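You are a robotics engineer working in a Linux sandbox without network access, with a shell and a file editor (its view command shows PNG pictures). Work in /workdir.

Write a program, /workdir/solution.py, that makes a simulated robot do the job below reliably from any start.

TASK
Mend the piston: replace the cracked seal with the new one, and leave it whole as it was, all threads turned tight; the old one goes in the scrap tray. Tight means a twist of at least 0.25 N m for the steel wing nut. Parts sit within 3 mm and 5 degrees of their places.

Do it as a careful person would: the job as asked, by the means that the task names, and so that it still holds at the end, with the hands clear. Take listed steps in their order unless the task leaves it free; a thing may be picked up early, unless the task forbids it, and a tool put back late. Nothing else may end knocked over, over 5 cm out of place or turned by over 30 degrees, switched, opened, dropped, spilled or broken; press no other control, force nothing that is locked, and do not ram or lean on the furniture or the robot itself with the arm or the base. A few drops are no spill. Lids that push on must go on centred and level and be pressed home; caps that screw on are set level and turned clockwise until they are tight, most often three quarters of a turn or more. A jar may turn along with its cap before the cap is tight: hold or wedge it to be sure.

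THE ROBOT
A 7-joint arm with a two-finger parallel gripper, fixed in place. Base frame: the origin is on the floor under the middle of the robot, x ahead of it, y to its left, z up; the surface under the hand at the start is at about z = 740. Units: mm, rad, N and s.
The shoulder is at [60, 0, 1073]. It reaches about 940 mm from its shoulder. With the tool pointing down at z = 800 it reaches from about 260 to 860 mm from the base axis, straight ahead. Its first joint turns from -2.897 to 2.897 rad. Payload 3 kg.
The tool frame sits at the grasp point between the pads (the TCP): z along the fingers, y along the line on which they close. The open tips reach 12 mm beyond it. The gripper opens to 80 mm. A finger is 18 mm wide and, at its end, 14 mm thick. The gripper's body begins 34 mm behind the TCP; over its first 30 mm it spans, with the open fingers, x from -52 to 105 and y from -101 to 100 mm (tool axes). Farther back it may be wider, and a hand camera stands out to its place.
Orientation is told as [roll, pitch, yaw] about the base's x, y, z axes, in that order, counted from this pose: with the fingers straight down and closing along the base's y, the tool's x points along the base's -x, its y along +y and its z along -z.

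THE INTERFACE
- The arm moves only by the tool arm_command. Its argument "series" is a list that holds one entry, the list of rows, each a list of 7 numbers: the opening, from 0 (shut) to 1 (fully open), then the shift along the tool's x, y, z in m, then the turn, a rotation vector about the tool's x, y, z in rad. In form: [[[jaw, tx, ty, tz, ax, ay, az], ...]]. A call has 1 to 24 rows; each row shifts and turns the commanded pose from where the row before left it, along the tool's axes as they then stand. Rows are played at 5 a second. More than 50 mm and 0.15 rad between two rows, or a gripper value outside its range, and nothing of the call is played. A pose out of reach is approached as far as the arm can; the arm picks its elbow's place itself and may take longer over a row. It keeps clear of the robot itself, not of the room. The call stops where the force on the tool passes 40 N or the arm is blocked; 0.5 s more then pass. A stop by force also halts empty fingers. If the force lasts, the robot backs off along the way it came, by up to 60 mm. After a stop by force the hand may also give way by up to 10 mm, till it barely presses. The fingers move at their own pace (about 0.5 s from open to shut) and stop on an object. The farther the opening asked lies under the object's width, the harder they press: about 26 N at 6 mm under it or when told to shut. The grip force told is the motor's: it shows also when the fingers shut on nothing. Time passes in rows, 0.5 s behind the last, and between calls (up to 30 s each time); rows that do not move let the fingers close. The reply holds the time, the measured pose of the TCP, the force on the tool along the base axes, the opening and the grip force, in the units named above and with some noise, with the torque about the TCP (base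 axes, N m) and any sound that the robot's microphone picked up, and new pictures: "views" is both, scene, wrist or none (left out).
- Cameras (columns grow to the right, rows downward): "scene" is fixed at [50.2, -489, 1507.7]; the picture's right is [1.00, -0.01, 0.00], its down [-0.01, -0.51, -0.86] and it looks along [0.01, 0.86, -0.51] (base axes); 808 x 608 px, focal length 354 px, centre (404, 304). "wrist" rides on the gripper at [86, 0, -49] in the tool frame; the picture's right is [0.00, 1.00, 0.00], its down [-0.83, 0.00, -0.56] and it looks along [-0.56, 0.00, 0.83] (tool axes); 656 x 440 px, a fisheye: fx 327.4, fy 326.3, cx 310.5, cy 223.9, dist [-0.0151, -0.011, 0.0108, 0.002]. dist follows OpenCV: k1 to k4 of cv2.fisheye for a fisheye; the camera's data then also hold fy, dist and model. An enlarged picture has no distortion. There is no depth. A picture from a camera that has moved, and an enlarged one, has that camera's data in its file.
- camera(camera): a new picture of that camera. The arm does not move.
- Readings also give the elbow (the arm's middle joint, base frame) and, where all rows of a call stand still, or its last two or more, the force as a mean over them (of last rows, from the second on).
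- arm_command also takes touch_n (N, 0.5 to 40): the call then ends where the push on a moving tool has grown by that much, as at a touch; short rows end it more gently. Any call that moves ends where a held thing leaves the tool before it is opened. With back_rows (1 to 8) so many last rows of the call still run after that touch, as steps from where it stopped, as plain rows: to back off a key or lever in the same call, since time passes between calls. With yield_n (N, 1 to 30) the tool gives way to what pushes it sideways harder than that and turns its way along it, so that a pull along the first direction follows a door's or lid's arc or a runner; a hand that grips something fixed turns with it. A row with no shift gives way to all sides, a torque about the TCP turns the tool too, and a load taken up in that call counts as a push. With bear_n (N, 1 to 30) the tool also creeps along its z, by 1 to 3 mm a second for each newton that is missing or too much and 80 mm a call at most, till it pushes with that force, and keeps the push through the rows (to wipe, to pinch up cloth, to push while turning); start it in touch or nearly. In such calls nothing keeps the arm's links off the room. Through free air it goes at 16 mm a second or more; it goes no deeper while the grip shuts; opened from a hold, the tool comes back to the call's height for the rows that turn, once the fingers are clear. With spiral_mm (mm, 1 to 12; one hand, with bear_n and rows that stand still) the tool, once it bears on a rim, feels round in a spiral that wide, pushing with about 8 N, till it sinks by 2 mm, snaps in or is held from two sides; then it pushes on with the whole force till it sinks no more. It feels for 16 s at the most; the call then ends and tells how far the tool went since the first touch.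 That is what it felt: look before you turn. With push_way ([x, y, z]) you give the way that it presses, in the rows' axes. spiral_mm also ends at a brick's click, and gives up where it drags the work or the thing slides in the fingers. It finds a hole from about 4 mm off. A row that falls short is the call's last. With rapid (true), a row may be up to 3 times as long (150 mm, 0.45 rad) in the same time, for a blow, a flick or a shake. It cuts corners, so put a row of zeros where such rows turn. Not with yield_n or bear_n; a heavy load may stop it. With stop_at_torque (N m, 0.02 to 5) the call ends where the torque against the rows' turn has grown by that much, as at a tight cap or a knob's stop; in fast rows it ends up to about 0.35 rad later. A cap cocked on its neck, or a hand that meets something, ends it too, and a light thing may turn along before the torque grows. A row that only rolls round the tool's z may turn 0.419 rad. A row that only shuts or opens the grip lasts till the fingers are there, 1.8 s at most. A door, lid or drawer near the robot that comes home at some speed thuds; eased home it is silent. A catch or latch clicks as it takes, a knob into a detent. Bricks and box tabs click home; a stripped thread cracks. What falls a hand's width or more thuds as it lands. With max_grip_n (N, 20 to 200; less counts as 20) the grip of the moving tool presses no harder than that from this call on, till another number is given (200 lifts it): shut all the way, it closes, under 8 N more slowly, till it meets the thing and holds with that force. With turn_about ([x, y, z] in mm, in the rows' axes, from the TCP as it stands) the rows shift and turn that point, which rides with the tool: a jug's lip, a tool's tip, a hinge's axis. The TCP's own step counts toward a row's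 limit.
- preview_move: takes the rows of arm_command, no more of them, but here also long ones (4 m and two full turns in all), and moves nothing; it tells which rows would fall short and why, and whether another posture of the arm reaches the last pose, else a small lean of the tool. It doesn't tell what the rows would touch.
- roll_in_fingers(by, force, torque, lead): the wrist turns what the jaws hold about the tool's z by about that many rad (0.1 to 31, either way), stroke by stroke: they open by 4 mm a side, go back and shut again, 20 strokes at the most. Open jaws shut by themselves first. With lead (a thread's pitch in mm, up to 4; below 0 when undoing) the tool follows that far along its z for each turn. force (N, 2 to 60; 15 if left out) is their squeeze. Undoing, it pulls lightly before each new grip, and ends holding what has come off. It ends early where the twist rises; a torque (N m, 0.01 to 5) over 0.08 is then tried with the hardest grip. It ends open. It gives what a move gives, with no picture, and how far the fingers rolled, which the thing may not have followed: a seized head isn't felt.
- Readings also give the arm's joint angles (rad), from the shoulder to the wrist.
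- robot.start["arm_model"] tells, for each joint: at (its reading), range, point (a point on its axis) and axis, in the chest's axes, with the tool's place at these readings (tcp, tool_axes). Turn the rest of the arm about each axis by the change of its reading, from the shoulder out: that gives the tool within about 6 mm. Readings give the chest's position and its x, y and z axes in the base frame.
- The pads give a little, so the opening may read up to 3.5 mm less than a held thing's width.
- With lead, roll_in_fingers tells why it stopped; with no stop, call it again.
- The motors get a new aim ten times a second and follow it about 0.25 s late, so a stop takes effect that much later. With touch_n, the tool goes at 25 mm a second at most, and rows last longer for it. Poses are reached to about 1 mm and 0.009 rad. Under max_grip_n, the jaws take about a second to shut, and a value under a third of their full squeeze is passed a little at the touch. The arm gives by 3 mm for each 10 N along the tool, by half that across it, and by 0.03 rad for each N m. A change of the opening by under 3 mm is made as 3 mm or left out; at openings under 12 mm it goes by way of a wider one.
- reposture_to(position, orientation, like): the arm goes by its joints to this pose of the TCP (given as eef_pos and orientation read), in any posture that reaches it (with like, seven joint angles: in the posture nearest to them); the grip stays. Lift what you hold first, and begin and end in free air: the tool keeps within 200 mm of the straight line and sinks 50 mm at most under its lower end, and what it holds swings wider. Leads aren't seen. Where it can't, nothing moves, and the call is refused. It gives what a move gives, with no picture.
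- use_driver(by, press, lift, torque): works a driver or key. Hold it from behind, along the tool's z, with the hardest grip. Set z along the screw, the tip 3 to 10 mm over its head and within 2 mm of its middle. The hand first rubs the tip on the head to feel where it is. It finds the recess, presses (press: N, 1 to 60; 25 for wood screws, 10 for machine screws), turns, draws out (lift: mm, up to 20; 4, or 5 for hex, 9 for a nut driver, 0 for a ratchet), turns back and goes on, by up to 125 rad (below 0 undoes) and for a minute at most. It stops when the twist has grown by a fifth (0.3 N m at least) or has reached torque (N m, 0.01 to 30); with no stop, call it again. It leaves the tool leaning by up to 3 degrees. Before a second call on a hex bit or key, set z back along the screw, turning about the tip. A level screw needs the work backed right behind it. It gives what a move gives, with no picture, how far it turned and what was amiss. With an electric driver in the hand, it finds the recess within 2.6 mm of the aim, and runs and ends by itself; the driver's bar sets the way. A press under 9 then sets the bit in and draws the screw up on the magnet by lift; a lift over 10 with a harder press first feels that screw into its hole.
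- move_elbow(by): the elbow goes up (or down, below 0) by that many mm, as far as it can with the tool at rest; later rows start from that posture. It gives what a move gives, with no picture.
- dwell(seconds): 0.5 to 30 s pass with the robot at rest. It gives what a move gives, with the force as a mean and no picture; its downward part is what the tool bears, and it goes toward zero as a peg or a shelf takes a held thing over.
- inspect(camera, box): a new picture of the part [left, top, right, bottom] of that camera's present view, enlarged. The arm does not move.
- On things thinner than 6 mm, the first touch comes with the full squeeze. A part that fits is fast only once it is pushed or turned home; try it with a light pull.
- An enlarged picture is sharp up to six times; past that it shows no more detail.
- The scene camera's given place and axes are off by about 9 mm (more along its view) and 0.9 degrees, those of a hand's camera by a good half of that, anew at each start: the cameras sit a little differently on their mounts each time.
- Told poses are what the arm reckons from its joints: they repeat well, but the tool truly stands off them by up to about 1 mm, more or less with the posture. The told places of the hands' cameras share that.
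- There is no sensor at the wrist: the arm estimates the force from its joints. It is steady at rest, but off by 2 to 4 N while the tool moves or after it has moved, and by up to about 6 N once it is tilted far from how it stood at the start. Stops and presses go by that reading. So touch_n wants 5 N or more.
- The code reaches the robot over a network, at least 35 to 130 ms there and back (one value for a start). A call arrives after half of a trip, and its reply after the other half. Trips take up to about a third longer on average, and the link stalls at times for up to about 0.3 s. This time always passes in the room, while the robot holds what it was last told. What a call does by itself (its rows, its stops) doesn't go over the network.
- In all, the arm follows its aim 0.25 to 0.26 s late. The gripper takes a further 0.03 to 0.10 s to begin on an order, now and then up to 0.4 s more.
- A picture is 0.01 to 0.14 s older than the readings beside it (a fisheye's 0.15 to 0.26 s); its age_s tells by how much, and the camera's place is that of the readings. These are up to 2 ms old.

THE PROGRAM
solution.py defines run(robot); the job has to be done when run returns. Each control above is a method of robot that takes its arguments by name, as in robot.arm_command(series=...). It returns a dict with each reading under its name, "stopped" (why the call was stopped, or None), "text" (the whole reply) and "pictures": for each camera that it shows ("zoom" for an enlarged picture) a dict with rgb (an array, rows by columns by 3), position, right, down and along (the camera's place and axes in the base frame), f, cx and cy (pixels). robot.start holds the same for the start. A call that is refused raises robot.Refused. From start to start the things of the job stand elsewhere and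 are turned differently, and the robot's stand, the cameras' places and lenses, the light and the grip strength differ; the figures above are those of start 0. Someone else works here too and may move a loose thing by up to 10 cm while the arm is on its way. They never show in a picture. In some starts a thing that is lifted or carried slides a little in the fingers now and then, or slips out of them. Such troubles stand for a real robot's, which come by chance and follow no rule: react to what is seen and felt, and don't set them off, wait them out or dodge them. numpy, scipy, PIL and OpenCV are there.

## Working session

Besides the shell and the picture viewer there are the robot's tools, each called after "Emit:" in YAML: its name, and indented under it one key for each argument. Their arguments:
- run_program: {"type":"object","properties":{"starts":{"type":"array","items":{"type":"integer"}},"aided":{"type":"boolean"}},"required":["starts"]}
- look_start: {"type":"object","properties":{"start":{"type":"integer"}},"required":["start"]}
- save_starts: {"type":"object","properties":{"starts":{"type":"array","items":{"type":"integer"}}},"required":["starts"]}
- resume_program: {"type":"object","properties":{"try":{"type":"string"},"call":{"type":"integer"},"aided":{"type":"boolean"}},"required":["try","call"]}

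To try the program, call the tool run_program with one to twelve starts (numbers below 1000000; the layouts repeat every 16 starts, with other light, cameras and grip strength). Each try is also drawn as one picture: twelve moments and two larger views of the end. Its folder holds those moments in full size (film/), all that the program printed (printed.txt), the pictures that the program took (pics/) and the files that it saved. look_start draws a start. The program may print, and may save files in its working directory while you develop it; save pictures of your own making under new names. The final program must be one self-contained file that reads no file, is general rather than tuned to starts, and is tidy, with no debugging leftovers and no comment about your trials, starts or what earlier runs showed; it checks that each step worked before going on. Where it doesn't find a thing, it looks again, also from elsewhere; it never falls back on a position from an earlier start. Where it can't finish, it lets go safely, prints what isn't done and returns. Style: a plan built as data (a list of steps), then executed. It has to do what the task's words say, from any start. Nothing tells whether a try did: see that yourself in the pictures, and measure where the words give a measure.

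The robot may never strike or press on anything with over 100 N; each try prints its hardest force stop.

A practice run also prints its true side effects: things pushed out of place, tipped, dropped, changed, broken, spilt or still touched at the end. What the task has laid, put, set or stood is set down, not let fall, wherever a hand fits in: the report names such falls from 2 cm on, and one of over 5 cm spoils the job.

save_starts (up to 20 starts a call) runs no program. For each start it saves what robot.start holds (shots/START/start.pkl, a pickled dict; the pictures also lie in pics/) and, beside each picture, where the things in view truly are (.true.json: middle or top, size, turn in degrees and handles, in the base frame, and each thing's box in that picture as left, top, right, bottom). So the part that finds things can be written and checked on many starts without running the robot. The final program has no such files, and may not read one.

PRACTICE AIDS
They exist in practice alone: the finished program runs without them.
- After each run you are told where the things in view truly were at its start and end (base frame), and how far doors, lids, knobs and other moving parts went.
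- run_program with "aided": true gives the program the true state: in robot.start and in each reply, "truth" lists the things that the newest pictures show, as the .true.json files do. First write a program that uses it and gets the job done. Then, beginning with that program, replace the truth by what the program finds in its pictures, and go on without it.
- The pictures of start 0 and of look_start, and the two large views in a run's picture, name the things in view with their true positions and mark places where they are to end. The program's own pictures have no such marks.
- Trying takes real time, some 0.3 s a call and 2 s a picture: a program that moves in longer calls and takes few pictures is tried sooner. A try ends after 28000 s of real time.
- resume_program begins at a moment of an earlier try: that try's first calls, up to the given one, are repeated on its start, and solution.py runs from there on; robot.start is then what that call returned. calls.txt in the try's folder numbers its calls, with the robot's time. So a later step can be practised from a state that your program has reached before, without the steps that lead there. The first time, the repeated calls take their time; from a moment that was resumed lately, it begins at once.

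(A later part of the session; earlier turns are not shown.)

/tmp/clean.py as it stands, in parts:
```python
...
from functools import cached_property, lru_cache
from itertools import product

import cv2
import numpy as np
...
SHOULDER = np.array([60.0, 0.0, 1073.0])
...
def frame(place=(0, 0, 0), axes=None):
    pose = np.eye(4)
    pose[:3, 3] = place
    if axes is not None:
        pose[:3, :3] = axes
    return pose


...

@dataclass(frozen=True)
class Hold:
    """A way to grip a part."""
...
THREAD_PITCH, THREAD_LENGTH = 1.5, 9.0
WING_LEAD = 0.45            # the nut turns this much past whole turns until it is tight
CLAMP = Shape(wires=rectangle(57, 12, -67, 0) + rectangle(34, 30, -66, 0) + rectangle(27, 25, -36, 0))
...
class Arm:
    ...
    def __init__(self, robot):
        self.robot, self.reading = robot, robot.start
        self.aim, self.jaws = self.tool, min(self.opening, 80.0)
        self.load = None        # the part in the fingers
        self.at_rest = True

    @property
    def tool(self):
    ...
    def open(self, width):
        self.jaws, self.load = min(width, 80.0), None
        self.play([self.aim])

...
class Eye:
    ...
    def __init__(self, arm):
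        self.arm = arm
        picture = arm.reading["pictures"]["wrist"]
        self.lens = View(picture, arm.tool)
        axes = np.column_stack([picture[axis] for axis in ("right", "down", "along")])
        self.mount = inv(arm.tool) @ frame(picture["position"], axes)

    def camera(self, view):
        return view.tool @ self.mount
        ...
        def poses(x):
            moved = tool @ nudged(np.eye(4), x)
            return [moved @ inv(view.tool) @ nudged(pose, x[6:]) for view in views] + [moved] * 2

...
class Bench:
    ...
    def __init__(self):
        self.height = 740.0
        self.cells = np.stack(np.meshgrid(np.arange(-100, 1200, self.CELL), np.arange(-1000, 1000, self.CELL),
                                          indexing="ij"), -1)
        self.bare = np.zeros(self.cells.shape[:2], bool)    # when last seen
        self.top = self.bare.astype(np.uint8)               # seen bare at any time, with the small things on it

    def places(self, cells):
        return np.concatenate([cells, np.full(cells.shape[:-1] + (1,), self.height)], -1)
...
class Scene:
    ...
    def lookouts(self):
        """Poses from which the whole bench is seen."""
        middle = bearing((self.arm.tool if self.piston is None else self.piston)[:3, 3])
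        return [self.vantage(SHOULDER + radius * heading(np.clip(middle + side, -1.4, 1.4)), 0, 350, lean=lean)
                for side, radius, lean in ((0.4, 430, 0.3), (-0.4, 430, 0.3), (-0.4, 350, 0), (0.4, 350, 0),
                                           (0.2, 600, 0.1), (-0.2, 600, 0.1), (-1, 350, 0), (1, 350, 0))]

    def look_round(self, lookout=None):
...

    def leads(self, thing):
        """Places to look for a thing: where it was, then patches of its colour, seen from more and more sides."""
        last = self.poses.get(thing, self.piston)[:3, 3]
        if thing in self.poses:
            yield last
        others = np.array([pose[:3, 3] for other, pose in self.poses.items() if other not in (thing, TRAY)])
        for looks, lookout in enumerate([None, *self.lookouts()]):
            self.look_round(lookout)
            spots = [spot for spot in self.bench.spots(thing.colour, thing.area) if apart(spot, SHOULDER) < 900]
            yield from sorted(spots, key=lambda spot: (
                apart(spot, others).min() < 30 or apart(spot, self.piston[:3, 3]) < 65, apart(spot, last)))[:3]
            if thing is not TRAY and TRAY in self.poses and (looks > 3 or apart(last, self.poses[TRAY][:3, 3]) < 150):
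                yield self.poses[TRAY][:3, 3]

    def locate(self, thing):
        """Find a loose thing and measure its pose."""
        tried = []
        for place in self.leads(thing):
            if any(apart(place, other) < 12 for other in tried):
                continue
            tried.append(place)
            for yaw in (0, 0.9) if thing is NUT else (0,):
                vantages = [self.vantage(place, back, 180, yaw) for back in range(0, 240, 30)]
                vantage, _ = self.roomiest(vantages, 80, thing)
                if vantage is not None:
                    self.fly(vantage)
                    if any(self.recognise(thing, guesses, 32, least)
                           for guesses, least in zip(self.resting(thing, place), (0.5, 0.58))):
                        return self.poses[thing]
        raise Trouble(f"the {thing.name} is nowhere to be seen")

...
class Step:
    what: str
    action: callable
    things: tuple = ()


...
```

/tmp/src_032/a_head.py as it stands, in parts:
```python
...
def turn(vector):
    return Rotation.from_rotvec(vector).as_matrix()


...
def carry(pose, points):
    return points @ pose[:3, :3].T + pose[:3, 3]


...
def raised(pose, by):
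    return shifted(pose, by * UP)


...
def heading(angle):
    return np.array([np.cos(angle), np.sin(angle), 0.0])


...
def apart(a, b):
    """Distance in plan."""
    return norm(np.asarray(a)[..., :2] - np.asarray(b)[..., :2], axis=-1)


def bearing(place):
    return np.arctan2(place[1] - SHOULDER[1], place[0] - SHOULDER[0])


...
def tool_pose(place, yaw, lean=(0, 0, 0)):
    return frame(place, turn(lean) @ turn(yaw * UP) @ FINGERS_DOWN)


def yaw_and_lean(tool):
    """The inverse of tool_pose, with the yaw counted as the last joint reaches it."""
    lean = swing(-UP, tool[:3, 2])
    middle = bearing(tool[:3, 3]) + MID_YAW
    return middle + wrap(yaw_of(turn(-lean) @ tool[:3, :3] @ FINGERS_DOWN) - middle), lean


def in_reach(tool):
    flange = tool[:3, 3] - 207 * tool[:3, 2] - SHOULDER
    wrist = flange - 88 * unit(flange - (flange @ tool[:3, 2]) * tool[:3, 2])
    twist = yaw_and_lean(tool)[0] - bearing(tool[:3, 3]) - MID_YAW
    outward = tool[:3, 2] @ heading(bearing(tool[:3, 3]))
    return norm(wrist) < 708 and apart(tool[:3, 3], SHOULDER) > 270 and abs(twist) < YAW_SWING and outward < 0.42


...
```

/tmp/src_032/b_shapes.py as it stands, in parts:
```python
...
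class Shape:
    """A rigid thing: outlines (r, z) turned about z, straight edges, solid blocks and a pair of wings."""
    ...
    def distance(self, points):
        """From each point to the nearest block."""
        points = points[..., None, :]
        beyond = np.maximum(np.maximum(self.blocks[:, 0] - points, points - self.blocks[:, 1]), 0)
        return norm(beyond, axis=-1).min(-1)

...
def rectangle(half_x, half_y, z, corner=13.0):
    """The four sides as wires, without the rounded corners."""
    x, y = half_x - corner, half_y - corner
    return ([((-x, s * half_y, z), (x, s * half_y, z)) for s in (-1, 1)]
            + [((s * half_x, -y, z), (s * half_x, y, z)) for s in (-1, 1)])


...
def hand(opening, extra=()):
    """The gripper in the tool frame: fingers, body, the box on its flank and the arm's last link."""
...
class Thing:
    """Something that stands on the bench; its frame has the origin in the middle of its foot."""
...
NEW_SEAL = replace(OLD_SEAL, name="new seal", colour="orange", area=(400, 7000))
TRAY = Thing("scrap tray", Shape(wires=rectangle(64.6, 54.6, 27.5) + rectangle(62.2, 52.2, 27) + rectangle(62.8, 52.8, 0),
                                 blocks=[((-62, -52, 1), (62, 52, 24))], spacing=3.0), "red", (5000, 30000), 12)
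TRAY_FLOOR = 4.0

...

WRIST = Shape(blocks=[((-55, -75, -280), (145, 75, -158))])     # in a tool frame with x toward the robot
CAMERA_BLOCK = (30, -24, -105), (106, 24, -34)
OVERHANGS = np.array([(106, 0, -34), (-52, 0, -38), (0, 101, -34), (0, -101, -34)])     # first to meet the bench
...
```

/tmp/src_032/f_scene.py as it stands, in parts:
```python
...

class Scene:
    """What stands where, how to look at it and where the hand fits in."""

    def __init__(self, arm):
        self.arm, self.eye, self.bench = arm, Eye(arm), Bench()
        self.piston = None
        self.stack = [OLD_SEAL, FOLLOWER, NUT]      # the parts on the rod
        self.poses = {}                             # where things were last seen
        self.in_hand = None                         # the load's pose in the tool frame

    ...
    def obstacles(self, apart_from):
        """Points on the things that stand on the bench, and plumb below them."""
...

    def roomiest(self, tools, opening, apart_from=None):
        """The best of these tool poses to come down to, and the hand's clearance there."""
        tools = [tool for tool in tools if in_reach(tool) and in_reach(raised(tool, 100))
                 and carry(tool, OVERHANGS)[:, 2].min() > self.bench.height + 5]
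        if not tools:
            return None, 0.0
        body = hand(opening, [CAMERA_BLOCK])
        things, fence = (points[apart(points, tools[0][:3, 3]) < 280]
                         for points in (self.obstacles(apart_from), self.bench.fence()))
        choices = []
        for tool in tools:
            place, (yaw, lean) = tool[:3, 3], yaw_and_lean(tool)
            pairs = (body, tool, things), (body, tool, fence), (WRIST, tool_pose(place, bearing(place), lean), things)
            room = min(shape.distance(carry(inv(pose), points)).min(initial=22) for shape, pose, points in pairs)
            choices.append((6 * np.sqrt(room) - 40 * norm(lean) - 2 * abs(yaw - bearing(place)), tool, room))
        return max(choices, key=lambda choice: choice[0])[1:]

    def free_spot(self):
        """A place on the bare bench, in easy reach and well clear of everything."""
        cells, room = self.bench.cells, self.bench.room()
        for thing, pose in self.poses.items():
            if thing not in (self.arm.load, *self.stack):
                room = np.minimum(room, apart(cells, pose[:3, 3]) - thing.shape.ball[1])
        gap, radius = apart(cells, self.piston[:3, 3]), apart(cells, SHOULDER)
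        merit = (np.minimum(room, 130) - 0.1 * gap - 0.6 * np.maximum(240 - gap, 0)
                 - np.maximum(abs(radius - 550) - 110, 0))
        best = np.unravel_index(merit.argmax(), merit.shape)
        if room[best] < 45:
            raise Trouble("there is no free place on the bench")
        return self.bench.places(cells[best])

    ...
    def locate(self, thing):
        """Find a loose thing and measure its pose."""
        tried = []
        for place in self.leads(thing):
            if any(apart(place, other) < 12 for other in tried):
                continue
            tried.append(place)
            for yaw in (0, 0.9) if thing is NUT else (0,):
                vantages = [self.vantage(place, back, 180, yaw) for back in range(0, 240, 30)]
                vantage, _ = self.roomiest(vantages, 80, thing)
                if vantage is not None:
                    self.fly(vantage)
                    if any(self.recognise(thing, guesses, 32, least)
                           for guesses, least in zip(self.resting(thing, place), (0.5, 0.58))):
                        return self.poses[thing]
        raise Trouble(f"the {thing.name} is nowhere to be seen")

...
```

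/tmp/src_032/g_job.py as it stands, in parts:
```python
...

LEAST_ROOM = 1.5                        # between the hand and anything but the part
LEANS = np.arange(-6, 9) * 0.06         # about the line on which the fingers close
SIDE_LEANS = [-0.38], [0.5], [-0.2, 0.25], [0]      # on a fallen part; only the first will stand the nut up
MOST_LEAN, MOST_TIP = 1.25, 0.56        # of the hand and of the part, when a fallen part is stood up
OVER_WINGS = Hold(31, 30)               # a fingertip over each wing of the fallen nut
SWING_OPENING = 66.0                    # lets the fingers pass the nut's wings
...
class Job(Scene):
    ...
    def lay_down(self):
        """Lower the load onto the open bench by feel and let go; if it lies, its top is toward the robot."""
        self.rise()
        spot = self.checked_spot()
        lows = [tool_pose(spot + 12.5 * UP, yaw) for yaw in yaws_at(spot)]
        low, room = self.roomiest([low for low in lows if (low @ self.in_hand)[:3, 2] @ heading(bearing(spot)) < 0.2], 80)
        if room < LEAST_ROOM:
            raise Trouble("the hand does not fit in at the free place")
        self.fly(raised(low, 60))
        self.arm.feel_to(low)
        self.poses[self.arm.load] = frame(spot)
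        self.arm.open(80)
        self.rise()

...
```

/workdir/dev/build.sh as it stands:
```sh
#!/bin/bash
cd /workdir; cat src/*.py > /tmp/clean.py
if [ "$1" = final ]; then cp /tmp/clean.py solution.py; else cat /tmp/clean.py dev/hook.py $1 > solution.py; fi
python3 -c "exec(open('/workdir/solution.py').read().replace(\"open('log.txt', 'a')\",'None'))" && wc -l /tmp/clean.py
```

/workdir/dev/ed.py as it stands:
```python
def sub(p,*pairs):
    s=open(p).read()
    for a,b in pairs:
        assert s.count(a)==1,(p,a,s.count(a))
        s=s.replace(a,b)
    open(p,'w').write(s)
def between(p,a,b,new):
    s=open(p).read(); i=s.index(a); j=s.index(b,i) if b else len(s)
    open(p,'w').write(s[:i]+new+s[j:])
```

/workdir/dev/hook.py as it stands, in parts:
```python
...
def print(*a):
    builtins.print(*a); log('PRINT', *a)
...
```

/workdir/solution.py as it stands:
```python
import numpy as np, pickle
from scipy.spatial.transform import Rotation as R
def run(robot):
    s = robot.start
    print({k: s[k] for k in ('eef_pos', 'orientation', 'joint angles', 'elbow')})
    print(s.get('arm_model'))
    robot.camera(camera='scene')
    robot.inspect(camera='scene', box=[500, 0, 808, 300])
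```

```bash
cd /workdir; python3 - <<'EOF'
import sys; sys.path.insert(0,'dev')
from ed import *
sub('src/b_shapes.py',
("""WRIST = Shape(blocks=[((-55, -75, -280), (145, 75, -158))])     # in a tool frame with x toward the robot
""",
"""# The wrist and the forearm's knuckle on its left, in a tool frame with x toward the robot.
WRIST = Shape(blocks=[((-55, -75, -280), (145, 75, -158)), ((30, 0, -265), (200, 135, -150))])
KNUCKLE = np.array([88, 130, -160])
"""))
between('src/f_scene.py', "    def roomiest(", "    def free_spot(", '''    def clears_bench(self, tool):
        lowest = min(*carry(tool, OVERHANGS)[:, 2], carry(wrist_pose(tool), KNUCKLE)[2])
        return lowest > self.bench.height + 5

    def roomiest(self, tools, opening, apart_from=None):
        """The best of these tool poses to come down to, and the hand's clearance there."""
        tools = [tool for tool in tools if in_reach(tool) and in_reach(raised(tool, 100)) and self.clears_bench(tool)]
        if not tools:
            return None, 0.0
        body = hand(opening, [CAMERA_BLOCK])
        things, fence = (points[apart(points, tools[0][:3, 3]) < 380]
                         for points in (self.obstacles(apart_from), self.bench.fence()))
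        choices = []
        for tool in tools:
            yaw, lean = yaw_and_lean(tool)
            pairs = (body, tool, things), (body, tool, fence), (WRIST, wrist_pose(tool), things)
            room = min(shape.distance(carry(inv(pose), points)).min(initial=22) for shape, pose, points in pairs)
            choices.append((6 * np.sqrt(room) - 40 * norm(lean) - 2 * abs(yaw - bearing(tool[:3, 3])), tool, room))
        return max(choices, key=lambda choice: choice[0])[1:]

''')
sub('src/a_head.py', ('''def in_reach(tool):''', '''def wrist_pose(tool):
    """The tool's pose without the last joint's turn."""
    return tool_pose(tool[:3, 3], bearing(tool[:3, 3]), yaw_and_lean(tool)[1])


def in_reach(tool):'''))
sub('src/f_scene.py', ('''                vantage, _ = self.roomiest(vantages, 80, thing)
                if vantage is not None:
''','''                vantage, room = self.roomiest(vantages, 80, thing)
                if room > LEAST_ROOM:
'''),
('''class Scene:
''','''LEAST_ROOM = 1.5            # between the hand and anything but the part


class Scene:
'''))
sub('src/g_job.py', ('''LEAST_ROOM = 1.5                        # between the hand and anything but the part
''',''),
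('''        low, room = self.roomiest([low for low in lows if (low @ self.in_hand)[:3, 2] @ heading(bearing(spot)) < 0.2], 80)
''','''        outward = heading(bearing(spot))
        low, room = self.roomiest([low for low in lows if (low @ self.in_hand)[:3, 2] @ outward < 0.2], 80)
'''))
sub('src/b_shapes.py', ('''TRAY = Thing("scrap tray", Shape(wires=rectangle(64.6, 54.6, 27.5) + rectangle(62.2, 52.2, 27) + rectangle(62.8, 52.8, 0),
                                 blocks=[((-62, -52, 1), (62, 52, 24))], spacing=3.0), "red", (5000, 30000), 12)
''','''TRAY_EDGES = rectangle(64.6, 54.6, 27.5) + rectangle(62.2, 52.2, 27) + rectangle(62.8, 52.8, 0)
TRAY = Thing("scrap tray", Shape(wires=TRAY_EDGES, blocks=[((-62, -52, 1), (62, 52, 24))], spacing=3.0),
             "red", (5000, 30000), 12)
'''))
EOF
awk 'length>120{print FILENAME": "FNR": "length}' src/*.py; dev/build.sh
```

```text
1505 /tmp/clean.py
```

Emit:
run_program:
  starts: [304,305,306,307,308,309,310,311]

```text
start 304: the program ran to its end; ended at 640 s after 465 calls; force stops 0; side effects: none; picture: runs/034_start304/film.png
truly, at the start (base frame, mm): backing plate middle [622.0, 481.0, 813.0], turned -45.0 degrees; new seal middle [717.0, 374.0, 749.0], turned 32.0 degrees; brass follower middle [622.0, 481.0, 835.0], turned -45.0 degrees; steel wing nut middle [622.0, 481.0, 864.0], turned -45.0 degrees; cracked seal middle [622.0, 481.0, 825.0], turned -45.0 degrees; scrap tray top [453.0, 665.0, 744.0], turned -45.0 degrees
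truly, at the end (base frame, mm): backing plate middle [623.0, 481.0, 813.0], turned -45.0 degrees; new seal middle [622.0, 482.0, 825.0], turned 99.0 degrees; brass follower middle [621.0, 481.0, 835.0], turned -45.0 degrees; steel wing nut middle [622.0, 481.0, 864.0], turned -52.0 degrees; cracked seal middle [451.0, 665.0, 753.0], turned -12.0 degrees; scrap tray top [453.0, 665.0, 744.0], turned -45.0 degrees
Trouble: the wing nut slipped out of the fingers.
Trouble: the new seal slipped out of the fingers.
The piston has its new seal, and the cracked one is in the scrap tray.

start 305: the program ran to its end; ended at 546 s after 390 calls; force stops 0; side effects: none; picture: runs/034_start305/film.png
truly, at the start (base frame, mm): backing plate middle [622.0, 410.0, 813.0], turned -45.0 degrees; new seal middle [522.0, 312.0, 749.0], turned -25.0 degrees; brass follower middle [622.0, 410.0, 835.0], turned -45.0 degrees; steel wing nut middle [622.0, 410.0, 864.0], turned -45.0 degrees; cracked seal middle [622.0, 410.0, 825.0], turned -45.0 degrees; scrap tray top [452.0, 594.0, 744.0], turned -45.0 degrees
truly, at the end (base frame, mm): backing plate middle [622.0, 411.0, 813.0], turned -45.0 degrees; new seal middle [623.0, 410.0, 825.0], turned -23.0 degrees; brass follower middle [622.0, 411.0, 835.0], turned -45.0 degrees; steel wing nut middle [622.0, 410.0, 864.0], turned -46.0 degrees; cracked seal middle [452.0, 593.0, 753.0], turned -70.0 degrees; scrap tray top [452.0, 594.0, 744.0], turned -45.0 degrees
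Trouble: the wing nut slipped out of the fingers.
The piston has its new seal, and the cracked one is in the scrap tray.

start 306: the program ran to its end; ended at 605 s after 430 calls; force stops 0; side effects: none; picture: runs/034_start306/film.png
truly, at the start (base frame, mm): backing plate middle [693.0, 269.0, 813.0], turned -45.0 degrees; new seal middle [650.0, 134.0, 749.0], turned -143.0 degrees; brass follower middle [693.0, 269.0, 835.0], turned -45.0 degrees; steel wing nut middle [693.0, 269.0, 864.0], turned -45.0 degrees; cracked seal middle [693.0, 269.0, 825.0], turned -45.0 degrees; scrap tray top [523.0, 453.0, 744.0], turned -45.0 degrees
truly, at the end (base frame, mm): backing plate middle [693.0, 269.0, 813.0], turned -45.0 degrees; new seal middle [693.0, 269.0, 825.0], turned -148.0 degrees; brass follower middle [693.0, 268.0, 835.0], turned -45.0 degrees; steel wing nut middle [693.0, 269.0, 864.0], turned 118.0 degrees; cracked seal middle [525.0, 453.0, 753.0], turned -54.0 degrees; scrap tray top [523.0, 453.0, 744.0], turned -45.0 degrees; scrap tray middle [523.0, 453.0, 754.0], turned -45.0 degrees
The piston has its new seal, and the cracked one is in the scrap tray.

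start 307: the program ran to its end; ended at 556 s after 408 calls; force stops 0; side effects: none; picture: runs/034_start307/film.png
truly, at the start (base frame, mm): backing plate middle [693.0, 340.0, 813.0], turned -45.0 degrees; new seal middle [567.0, 188.0, 749.0], turned -68.0 degrees; brass follower middle [693.0, 340.0, 835.0], turned -45.0 degrees; steel wing nut middle [693.0, 340.0, 864.0], turned -45.0 degrees; cracked seal middle [693.0, 340.0, 825.0], turned -45.0 degrees; scrap tray top [523.0, 523.0, 744.0], turned -45.0 degrees
truly, at the end (base frame, mm): backing plate middle [693.0, 340.0, 813.0], turned -44.0 degrees; new seal middle [693.0, 340.0, 825.0], turned -61.0 degrees; brass follower middle [693.0, 339.0, 835.0], turned -40.0 degrees; steel wing nut middle [693.0, 340.0, 864.0], turned -59.0 degrees; cracked seal middle [525.0, 523.0, 753.0], turned 4.0 degrees; scrap tray top [523.0, 523.0, 744.0], turned -45.0 degrees; scrap tray middle [523.0, 523.0, 754.0], turned -45.0 degrees
The piston has its new seal, and the cracked one is in the scrap tray.

start 308: the program ran to its end; ended at 547 s after 403 calls; force stops 0; side effects: none; picture: runs/034_start308/film.png
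truly, at the start (base frame, mm): backing plate middle [658.0, 445.0, 813.0], turned -45.0 degrees; new seal middle [759.0, 230.0, 749.0], turned -145.0 degrees; brass follower middle [658.0, 445.0, 835.0], turned -45.0 degrees; steel wing nut middle [658.0, 445.0, 864.0], turned -45.0 degrees; cracked seal middle [658.0, 445.0, 825.0], turned -45.0 degrees; scrap tray top [488.0, 629.0, 744.0], turned -45.0 degrees
truly, at the end (base frame, mm): backing plate middle [658.0, 446.0, 813.0], turned -45.0 degrees; new seal middle [658.0, 445.0, 825.0], turned -127.0 degrees; brass follower middle [658.0, 445.0, 835.0], turned -44.0 degrees; steel wing nut middle [658.0, 445.0, 864.0], turned -56.0 degrees; cracked seal middle [488.0, 630.0, 753.0], turned -70.0 degrees; scrap tray top [488.0, 629.0, 744.0], turned -45.0 degrees
The piston has its new seal, and the cracked one is in the scrap tray.

start 309: the program ran to its end; ended at 545 s after 387 calls; force stops 0; side effects: none; picture: runs/034_start309/film.png
truly, at the start (base frame, mm): backing plate middle [587.0, 375.0, 813.0], turned -45.0 degrees; new seal middle [548.0, 178.0, 749.0], turned -125.0 degrees; brass follower middle [587.0, 375.0, 835.0], turned -45.0 degrees; steel wing nut middle [587.0, 375.0, 864.0], turned -45.0 degrees; cracked seal middle [587.0, 375.0, 825.0], turned -45.0 degrees; scrap tray top [417.0, 559.0, 744.0], turned -45.0 degrees; scrap tray middle [417.0, 559.0, 754.0], turned -45.0 degrees
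truly, at the end (base frame, mm): backing plate middle [586.0, 375.0, 813.0], turned -45.0 degrees; new seal middle [587.0, 375.0, 825.0], turned -109.0 degrees; brass follower middle [587.0, 375.0, 835.0], turned -44.0 degrees; steel wing nut middle [587.0, 375.0, 864.0], turned -50.0 degrees; cracked seal middle [417.0, 559.0, 753.0], turned -68.0 degrees; scrap tray top [417.0, 559.0, 744.0], turned -45.0 degrees
The piston has its new seal, and the cracked one is in the scrap tray.

start 310: the program ran to its end; ended at 591 s after 414 calls; force stops 0; side effects: none; picture: runs/034_start310/film.png
truly, at the start (base frame, mm): backing plate middle [693.0, 269.0, 813.0], turned -45.0 degrees; new seal middle [846.0, 130.0, 749.0], turned -4.0 degrees; brass follower middle [693.0, 269.0, 835.0], turned -45.0 degrees; steel wing nut middle [693.0, 269.0, 864.0], turned -45.0 degrees; cracked seal middle [693.0, 269.0, 825.0], turned -45.0 degrees; scrap tray top [523.0, 453.0, 744.0], turned -45.0 degrees
truly, at the end (base frame, mm): backing plate middle [693.0, 269.0, 813.0], turned -45.0 degrees; new seal middle [693.0, 269.0, 825.0], turned 9.0 degrees; brass follower middle [693.0, 269.0, 835.0], turned -45.0 degrees; steel wing nut middle [693.0, 269.0, 864.0], turned 122.0 degrees; cracked seal middle [523.0, 452.0, 753.0], turned -54.0 degrees; scrap tray top [523.0, 453.0, 744.0], turned -45.0 degrees; scrap tray middle [523.0, 453.0, 754.0], turned -45.0 degrees
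Trouble: the follower is no longer where it was.
The piston has its new seal, and the cracked one is in the scrap tray.

start 311: the program ran to its end; ended at 584 s after 421 calls; force stops 0; side effects: none; picture: runs/034_start311/film.png
truly, at the start (base frame, mm): backing plate middle [658.0, 375.0, 813.0], turned -45.0 degrees; new seal middle [623.0, 171.0, 749.0], turned -108.0 degrees; brass follower middle [658.0, 375.0, 835.0], turned -45.0 degrees; steel wing nut middle [658.0, 375.0, 864.0], turned -45.0 degrees; cracked seal middle [658.0, 375.0, 825.0], turned -45.0 degrees; scrap tray top [488.0, 559.0, 744.0], turned -45.0 degrees
truly, at the end (base frame, mm): backing plate middle [658.0, 375.0, 813.0], turned -45.0 degrees; new seal middle [658.0, 375.0, 825.0], turned -92.0 degrees; brass follower middle [657.0, 375.0, 835.0], turned -45.0 degrees; steel wing nut middle [658.0, 375.0, 864.0], turned -55.0 degrees; cracked seal middle [487.0, 557.0, 753.0], turned 6.0 degrees; scrap tray top [488.0, 559.0, 744.0], turned -45.0 degrees
The piston has its new seal, and the cracked one is in the scrap tray.
```

```bash
cd /workdir; for r in runs/034_*; do echo $r $(grep " twist " $r/log.txt | awk '{print $NF}' | tr '\n' ' ') "| leant:" $(grep -c "leant" $r/log.txt) "| max F:" $(grep -o "F \[[^]]*\]" $r/log.txt | tr -d 'F[],' | awk '{m=sqrt($1*$1+$2*$2+$3*$3); if(m>x)x=m} END{print x}'); done; grep -h "^ *[0-9.]* *#" runs/034_*/log.txt | grep -o "\['.*" | sed 's/[0-9][0-9.]*/N/g' | cut -c1-140 | sort | uniq -c | sort -rn | head -20
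```

```text
runs/034_start304 0.46 0.50 0.53 0.40 0.19 0.41 0.39 0.59 | leant: 0 | max F: 5.48179
runs/034_start305 0.44 0.60 | leant: 0 | max F: 5.11077
runs/034_start306 0.40 0.31 0.53 0.49 0.53 0.77 | leant: 0 | max F: 4.90204
runs/034_start307 0.31 0.25 0.30 0.46 0.49 0.57 0.79 | leant: 0 | max F: 7.74209
runs/034_start308 0.26 0.33 0.50 0.35 0.72 | leant: 0 | max F: 4.71381
runs/034_start309 0.35 0.30 0.48 0.64 | leant: 0 | max F: 6.30714
runs/034_start310 0.32 0.31 0.58 | leant: 0 | max F: 8.56388
runs/034_start311 0.42 0.34 0.19 0.26 0.28 0.33 0.54 0.74 | leant: 0 | max F: 4.86004
     37 ['stopped in row N: the force on the tool changed by as much as was asked; the commanded pose now lies on the r']
     18 ['stopped in row N: the force on the tool changed by as much as was asked; the commanded pose now lies on the ro']
      8 ['stopped in row N: the torque grew by the amount asked; the commanded pose is now the measured one']
      2 ['heard: thud', 'stopped in row N: the held thing left the tool; the commanded pose is now the measured one']
      1 ['stopped in row N: the held thing left the tool; the commanded pose is now the measured one']
```

View /workdir/runs/034_start304/film.png

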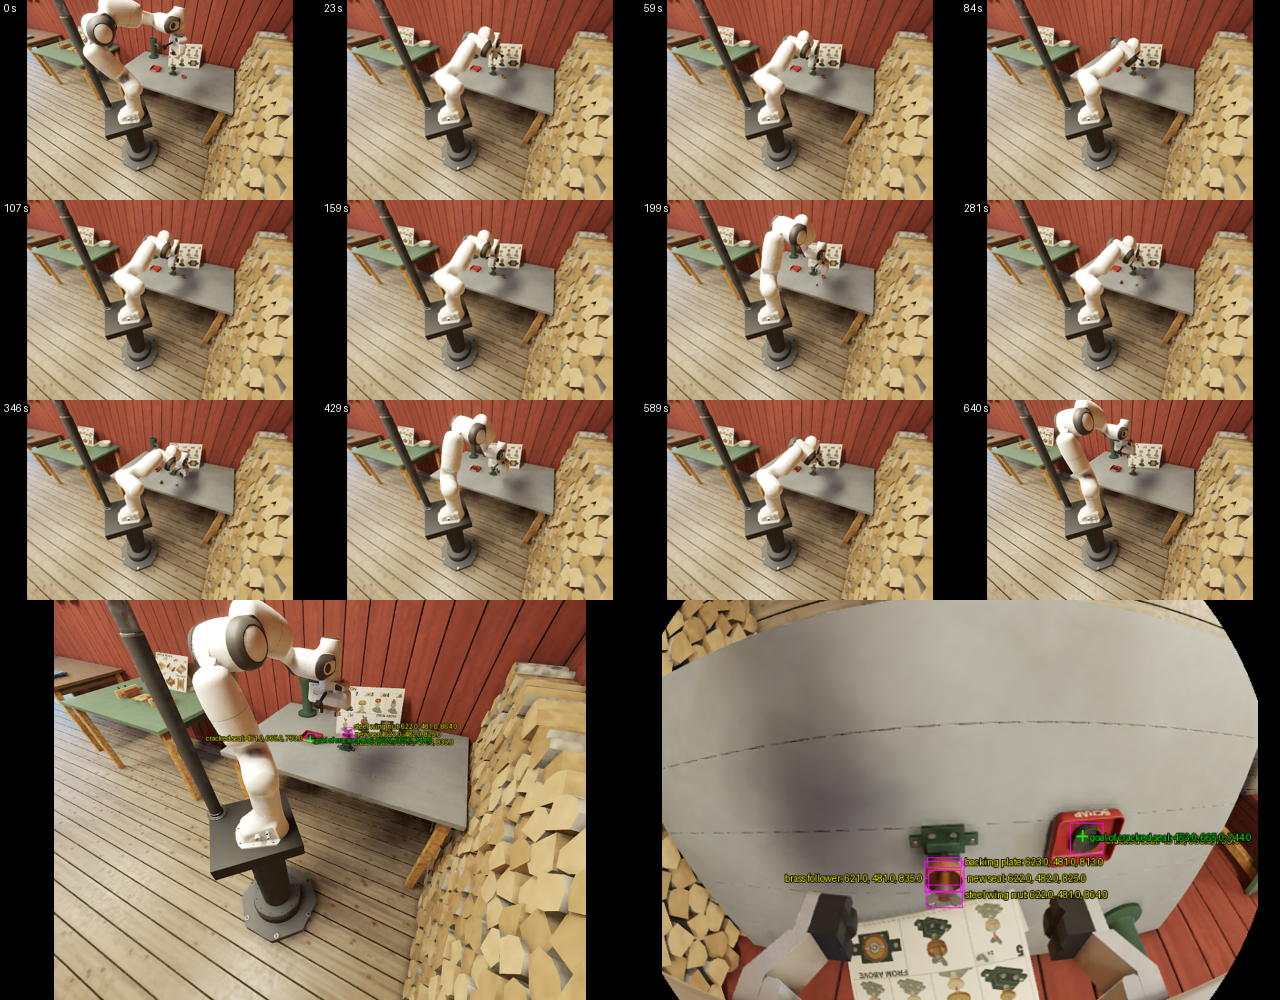

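```bash
cd /workdir; for r in runs/022_* runs/028_*; do echo $r $(grep "TRUE steel wing nut" $r/log.txt | head -1 | awk '{print $(NF-1)}') $(grep "TRUE steel wing nut" $r/log.txt | tail -1 | awk '{print $(NF-1)}') $(grep " twist " $r/log.txt | awk '{print $NF}' | tr '\n' ' '); done; grep -n "STEP tighten" -A400 runs/028_start204/log.txt | grep "TRUE steel\|twist\|stop_at\|match\|Tz" | tail -62 | cut -c1-170
```

```text
runs/022_start106 -45.0 -58.0 0.32 0.51 0.57 0.69
runs/022_start107 -90.0 -103.0 0.40 0.50 0.57 0.67
runs/022_start108 -45.0 119.0 0.28 0.35 0.52 0.55 0.77
runs/022_start109 -90.0 -109.0 0.11 0.36 0.55 0.39 0.49 0.67
runs/022_start110 -45.0 128.0 0.33 0.30 0.29 0.26 0.34 0.57 0.49 0.58
runs/022_start111 -45.0 -43.0 0.37 0.62
runs/022_start112 -45.0 115.0 0.20 0.32 0.37 0.46 0.56 0.48 0.62
runs/022_start113 -45.0 -55.0 0.35 0.31 0.37 0.27 0.39 0.48 0.77
runs/028_start202 -45.0 33.0
runs/028_start203 -90.0 -102.0 0.27 0.28 0.44 0.62
runs/028_start204 -45.0 -56.0 0.25 0.33 0.38 0.50 0.73
runs/028_start205 -90.0 -100.0 0.29 0.18 0.29 0.48 0.52 0.64
runs/028_start206 -45.0 -56.0 0.44 0.32 0.26 0.29 0.57 0.57 0.62
runs/028_start207 -45.0 -57.0 0.45 0.38 0.36 0.44 0.64
runs/028_start218 -45.0 -50.0 0.24 0.53 0.57 0.60
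runs/028_start234 -45.0 -48.0 0.29 0.19 0.47 0.45 0.67
459- 488.0       #343 2  [657.6, 304.0, 866.5] [0.007, -0.005, 2.768] F [0.7, 1.0, -1.6] Tz 0.03 o 21.0 
460- 489.2       TRUE steel wing nut [658.0, 304.0, 866.0] 158.0 0
461- 489.2       #344 8 {'stop_at_torque': 0.4} [657.1, 304.2, 865.8] [0.002, 0.004, -0.386] F [-1.0, 1.5, -0.2] Tz -0.11 o 21.0 
462- 491.4       #345 1  [657.6, 304.0, 865.3] [-0.007, 0.003, -0.375] F [1.8, -0.2, 0.0] Tz -0.04 o 66.1 
463- 493.8   match 071_nut [657.42 303.79 851.7 ] yaw 158.0 tilt 0.1 share 0.92 moved [ 0.15 -0.13 -0.17] cpu 0.4
464- 493.8       #348 9  [657.9, 303.8, 865.2] [0.009, 0.002, 2.763] F [0.1, 1.1, -1.7] Tz 0.08 o 66.1 
465- 496.8       #349 2  [657.8, 303.7, 865.0] [0.009, 0.002, 2.758] F [0.0, 0.8, -0.8] Tz 0.07 o 21.2 
466- 498.1       TRUE steel wing nut [658.0, 304.0, 866.0] -22.0 0
467- 498.1       #350 24 {'stop_at_torque': 0.4} [657.0, 304.1, 864.5] [-0.004, 0.003, -0.389] F [-5.2, -1.8, -0.1] Tz 0.09 o 21.2 
468- 503.5       #351 1  [657.2, 304.0, 864.7] [-0.003, 0.004, -0.388] F [-0.6, -0.2, 0.0] Tz 0.05 o 66.4 
469- 506.4   match 072_nut [657.53 303.89 851.27] yaw -22.3 tilt 0.1 share 0.92 moved [ 0.25 -0.02  0.32] cpu 0.4
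470- 506.4       #354 9  [658.2, 304.7, 865.1] [0.004, -0.004, 2.765] F [1.3, -0.1, 0.5] Tz -0.01 o 66.4 
471- 509.4       #355 2  [658.0, 303.9, 865.6] [0.003, -0.003, 2.757] F [-0.3, -0.9, 1.5] Tz -0.07 o 21.0 
472- 510.8       TRUE steel wing nut [658.0, 304.0, 865.0] 158.0 0
473- 510.8       #356 24 {'stop_at_torque': 0.4} [656.8, 304.3, 864.9] [0.001, 0.003, -0.387] F [-2.4, -0.2, -1.2] Tz 0.01 o 21.0 
474- 517.0       #357 1  [656.8, 304.3, 865.0] [0.002, 0.003, -0.389] F [1.8, 0.8, -1.3] Tz 0.04 o 65.9 
475- 519.7   match 073_nut [657.56 303.98 850.27] yaw 157.9 tilt 0.1 share 0.92 moved [ 0.29  0.07 -0.25] cpu 0.4
476- 519.7       #360 9  [657.5, 304.0, 865.0] [0.009, 0.002, 2.77] F [0.3, -0.8, -1.2] Tz 0.02 o 65.9 
477- 522.7       #361 2  [658.3, 303.6, 865.3] [0.009, 0.002, 2.756] F [1.9, 1.0, -1.7] Tz 0.0 o 21.0 
478- 524.1       TRUE steel wing nut [658.0, 304.0, 864.0] -21.0 0
479- 524.1       #362 24 {'stop_at_torque': 0.4} [656.4, 304.4, 864.4] [-0.002, 0.005, -0.379] F [-3.5, -1.2, -0.6] Tz 0.15 o 21.0 
480- 529.9       #363 1  [656.3, 304.4, 864.4] [0.0, 0.005, -0.38] F [0.6, 0.7, -0.6] Tz 0.09 o 65.7 
481- 533.0   match 074_nut [657.58 303.91 849.57] yaw -21.6 tilt 0.1 share 0.93 moved [ 0.31 -0.01  0.04] cpu 0.4
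482- 533.0       #366 9  [657.8, 304.3, 865.6] [0.003, -0.002, 2.774] F [0.1, -0.1, -2.6] Tz 0.0 o 65.7 
483- 535.9       #367 2  [657.8, 304.0, 865.6] [0.003, -0.002, 2.77] F [0.4, -0.1, -2.5] Tz 0.03 o 21.0 
484- 537.7       TRUE steel wing nut [658.0, 304.0, 864.0] -42.0 0
485- 537.7       #368 24 {'stop_at_torque': 0.4} [657.5, 303.5, 865.8] [0.002, 0.006, 1.995] F [0.6, 1.4, -0.5] Tz -0.17 o 19.7 ['stopped in row 7: the torque grew by the
486- 540.2       TRUE steel wing nut [658.0, 304.0, 864.0] -43.0 0
487- 540.2       #369 1  [657.4, 303.7, 865.8] [0.002, 0.005, 1.958] F [0.4, 1.6, -1.0] Tz 0.4 o 19.7 
488- 541.0       #370 1  [657.6, 303.2, 865.7] [0.002, 0.003, 1.895] F [-1.2, 0.8, -0.1] Tz 0.41 o 20.2 
489- 541.8       #371 1  [657.6, 303.0, 865.7] [0.002, 0.004, 1.834] F [2.0, 0.7, -1.3] Tz 0.39 o 20.4 
490- 542.6       #372 1  [657.5, 303.3, 865.7] [0.002, 0.002, 1.771] F [1.8, 0.6, -0.7] Tz 0.26 o 20.8 
491- 543.4       #373 1  [657.5, 303.0, 865.7] [0.002, 0.002, 1.709] F [1.9, 0.2, -0.4] Tz 0.22 o 21.0 
492- 544.2       #374 1  [657.4, 303.6, 865.7] [0.003, 0.002, 1.653] F [2.2, 1.2, -0.5] Tz 0.46 o 21.0 
493- 545.0       TRUE steel wing nut [658.0, 304.0, 864.0] -44.0 0
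494- 545.0   twist 0.25
495- 545.0       TRUE steel wing nut [658.0, 304.0, 864.0] -46.0 0
496- 545.0       #381 1  [657.4, 303.7, 865.7] [0.003, 0.003, 1.601] F [-0.9, 2.3, 0.3] Tz 0.66 o 21.0 
497- 552.3       TRUE steel wing nut [658.0, 304.0, 864.0] -47.0 0
498- 552.3   twist 0.33
499- 552.3       TRUE steel wing nut [658.0, 304.0, 864.0] -49.0 0
500- 552.3       #388 1  [657.4, 303.8, 865.8] [0.005, 0.002, 1.54] F [-0.8, 2.5, 0.6] Tz 0.7 o 21.0 
501- 559.7       TRUE steel wing nut [658.0, 304.0, 864.0] -50.0 0
502- 559.7   twist 0.38
503- 559.7       TRUE steel wing nut [658.0, 304.0, 864.0] -52.0 0
504- 559.7       #395 1  [657.4, 303.9, 865.8] [0.005, 0.002, 1.489] F [-1.7, 3.7, 0.1] Tz 0.61 o 21.2 
505- 567.0       TRUE steel wing nut [658.0, 304.0, 864.0] -53.0 0
506- 567.0   twist 0.50
507- 567.0       TRUE steel wing nut [658.0, 304.0, 864.0] -55.0 0
508- 567.0       #402 1  [657.4, 303.9, 865.8] [0.005, 0.002, 1.431] F [-0.9, 4.3, -0.1] Tz 0.72 o 21.2 
509- 574.5       TRUE steel wing nut [658.0, 304.0, 864.0] -56.0 0
510- 574.5   twist 0.73
511- 574.5       #409 1  [656.9, 304.1, 865.8] [0.007, -0.002, 1.421] F [1.0, 2.3, -0.4] Tz -0.02 o 65.9 
513- 583.2       #410 3  [657.8, 303.2, 919.6] [0.0, 0.004, 1.4] F [-1.0, 0.0, -1.2] Tz 0.04 o 65.9 
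514- 584.4       #411 7  [657.6, 304.2, 919.9] [0.002, 0.002, 0.469] F [0.1, 0.3, -1.2] Tz -0.04 o 65.9 
515- 587.5   match 075_nut [657.21 303.94 849.57] yaw -100.7 tilt 0.3 share 0.41 moved [-0.06  0.02 -2.09] cpu 0.4
516- 587.5   match 076_nut [657.25 304.03 849.59] yaw 124.5 tilt 0.0 share 0.81 moved [-0.02  0.11 -5.33] cpu 0.7
519- 587.5       #415 3  [632.5, 182.0, 920.4] [0.002, -0.002, 0.31] F [-0.1, 0.9, -0.2] Tz -0.07 o 65.9 
520- 591.5   match 077_cup [631.3  182.1  743.95] yaw 0.2 tilt 0.0 share 0.89 moved [-0.06 -0.31  4.02] cpu 0.9
522- 591.5       #418 1  [634.4, 184.5, 919.7] [0.0, 0.0, 0.312] F [-0.2, 1.1, -0.7] Tz -0.05 o 65.9 
523- 594.5   match 078_tray [632.57 184.17 740.54] yaw 74.2 tilt 0.0 share 0.78 moved [-0.54 -0.72  0.62] cpu 0.7
525- 594.5       #421 6  [436.2, 189.4, 1069.8] [-0.003, 0.0, 0.475] F [0.4, 0.6, -0.5] Tz 0.06 o 65.9 
```

```bash
cd /workdir; python3 - <<'EOF'
import sys; sys.path.insert(0,'dev')
from ed import *
sub('src/b_shapes.py', ("WING_LEAD = 0.45            # the nut turns this much past whole turns until it is tight",
                        "WING_LEAD = 0.63            # the thread is this much longer than its whole turns"))
sub('src/a_head.py', ("from itertools import product\n", "from itertools import product\nfrom typing import Callable\n"))
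sub('src/h_plan.py', ("action: callable", "action: Callable"),
    ("@dataclass(frozen=True)\nclass Step:", "# ---------------------------------------------------------------- the plan\n\n@dataclass(frozen=True)\nclass Step:"))
sub('src/d_arm.py', ("""        self.load = None        # the part in the fingers
        self.at_rest = True
""", """        self.load = None        # the part in the fingers
        self.held_at = 0.0      # the opening when they shut on it
        self.at_rest = True
"""), ("""        self.mount = inv(arm.tool) @ frame(picture["position"], axes)
""", """        self.mount = inv(arm.tool) @ frame(picture["position"], axes)
        self.fingers = []       # sightings of the open fingers
"""))
sub('src/e_bench.py', ("""        self.top = self.bare.astype(np.uint8)               # seen bare at any time, with the small things on it
""", """        self.top = self.bare.astype(np.uint8)               # seen bare at any time, with the small things on it
        self.eye = self.seen = self.grey = self.tint = None     # of the last picture
"""))
between('src/f_scene.py', "    def leads(", "    def locate(", '''    def leads(self, thing):
        """Places to look for a thing: where it was, then patches of its colour, seen from more and more sides."""
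        last = self.poses.get(thing, self.piston)[:3, 3]
        if thing in self.poses:
            yield last
        others = np.array([pose[:3, 3] for other, pose in self.poses.items() if other not in (thing, TRAY)])
        tray = self.poses[TRAY][:3, 3] if TRAY in self.poses and thing is not TRAY else None

        def doubt(spot):
            taken = apart(spot, others).min() < 30 or apart(spot, self.piston[:3, 3]) < 65
            return taken, apart(spot, last)

        for looks, lookout in enumerate([None, *self.lookouts()]):
            self.look_round(lookout)
            spots = [spot for spot in self.bench.spots(thing.colour, thing.area) if apart(spot, SHOULDER) < 900]
            yield from sorted(spots, key=doubt)[:3]
            if tray is not None and (looks > 3 or apart(last, tray) < 150):
                yield tray

''')
EOF
dev/build.sh; python3 -m pyflakes /tmp/clean.py 2>&1 | head; python3 -m pycodestyle --max-line-length=120 /tmp/clean.py 2>&1 | head; grep -n -B3 "^# -------" /tmp/clean.py | grep -v "^--" | cut -c1-90 | head -50
```

```text
1516 /tmp/clean.py
python3.13: No module named pyflakes
python3.13: No module named pycodestyle
31-        self.part = part
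32-
33-
34:# ---------------------------------------------------------------- geometry
153-    return np.stack(np.meshgrid(*axes, indexing="ij"), -1).reshape(-1, len(spans))
154-
155-
156:# ------------------------------------------------------------------ shapes
401-LOAD_BLOCK = (-30, -30, -16), (30, 30, 34)
402-
403-
404:# ---------------------------------------------------------------- pictures
562-            return max((fitted(lead, spread, (0.9, 0.6, 0.4)) for lead in leads), key=
563-        guesses = [fitted(lead, on_lattice, (1.2 * step, 0.7 * step))[0] for lead in l
564-        step /= 2.5
565:# ----------------------------------------------------------- arm and camera
738-        return nudged(pose, x[6:])
739-
740-
741:# -------------------------------------------------------------- the bench
834-        return np.vstack([foot + height * UP for height in range(10, 300, 40)])
835-
836-
837:# ------------------------------------------------- finding things and room
1067-        if share < 0.55:
1068-            raise Trouble(f"the {part.name} is not clear in the fingers")
1069-        self.in_hand = pose
1070:# ----------------------------------------------------------------- the job
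1462-        self.rise()
1463-
1464-
1465:# ---------------------------------------------------------------- the plan
```

```bash
cd /workdir; python3 - <<'EOF'
import glob,re,ast
fs=sorted(glob.glob('src/*.py'))
for f in fs:
    s=open(f).read().strip('\n')
    s=re.sub(r'^# -+ (.*)$', lambda m:'# '+'-'*(74-len(m.group(1)))+' '+m.group(1), s, flags=re.M)
    open(f,'w').write(s+('\n' if f==fs[-1] else '\n\n\n'))
src=''.join(open(f).read() for f in fs)
t=ast.parse(src)
defs=set()
for n in ast.walk(t):
    if isinstance(n,(ast.FunctionDef,ast.ClassDef)): defs.add(n.name)
for n in t.body:
    if isinstance(n,ast.Assign):
        for x in ast.walk(n.targets[0]):
            if isinstance(x,ast.Name): defs.add(x.id)
    if isinstance(n,(ast.Import,ast.ImportFrom)):
        for a in n.names: defs.add(a.asname or a.name)
print('unused:',[d for d in defs if len(re.findall(r'\b'+d+r'\b',src))<2])
print('long:',[i for i,l in enumerate(src.split('\n')) if len(l)>120])
EOF
dev/build.sh; cp -r src /tmp/src_035
```

```text
unused: ['run']
long: []
1520 /tmp/clean.py
```

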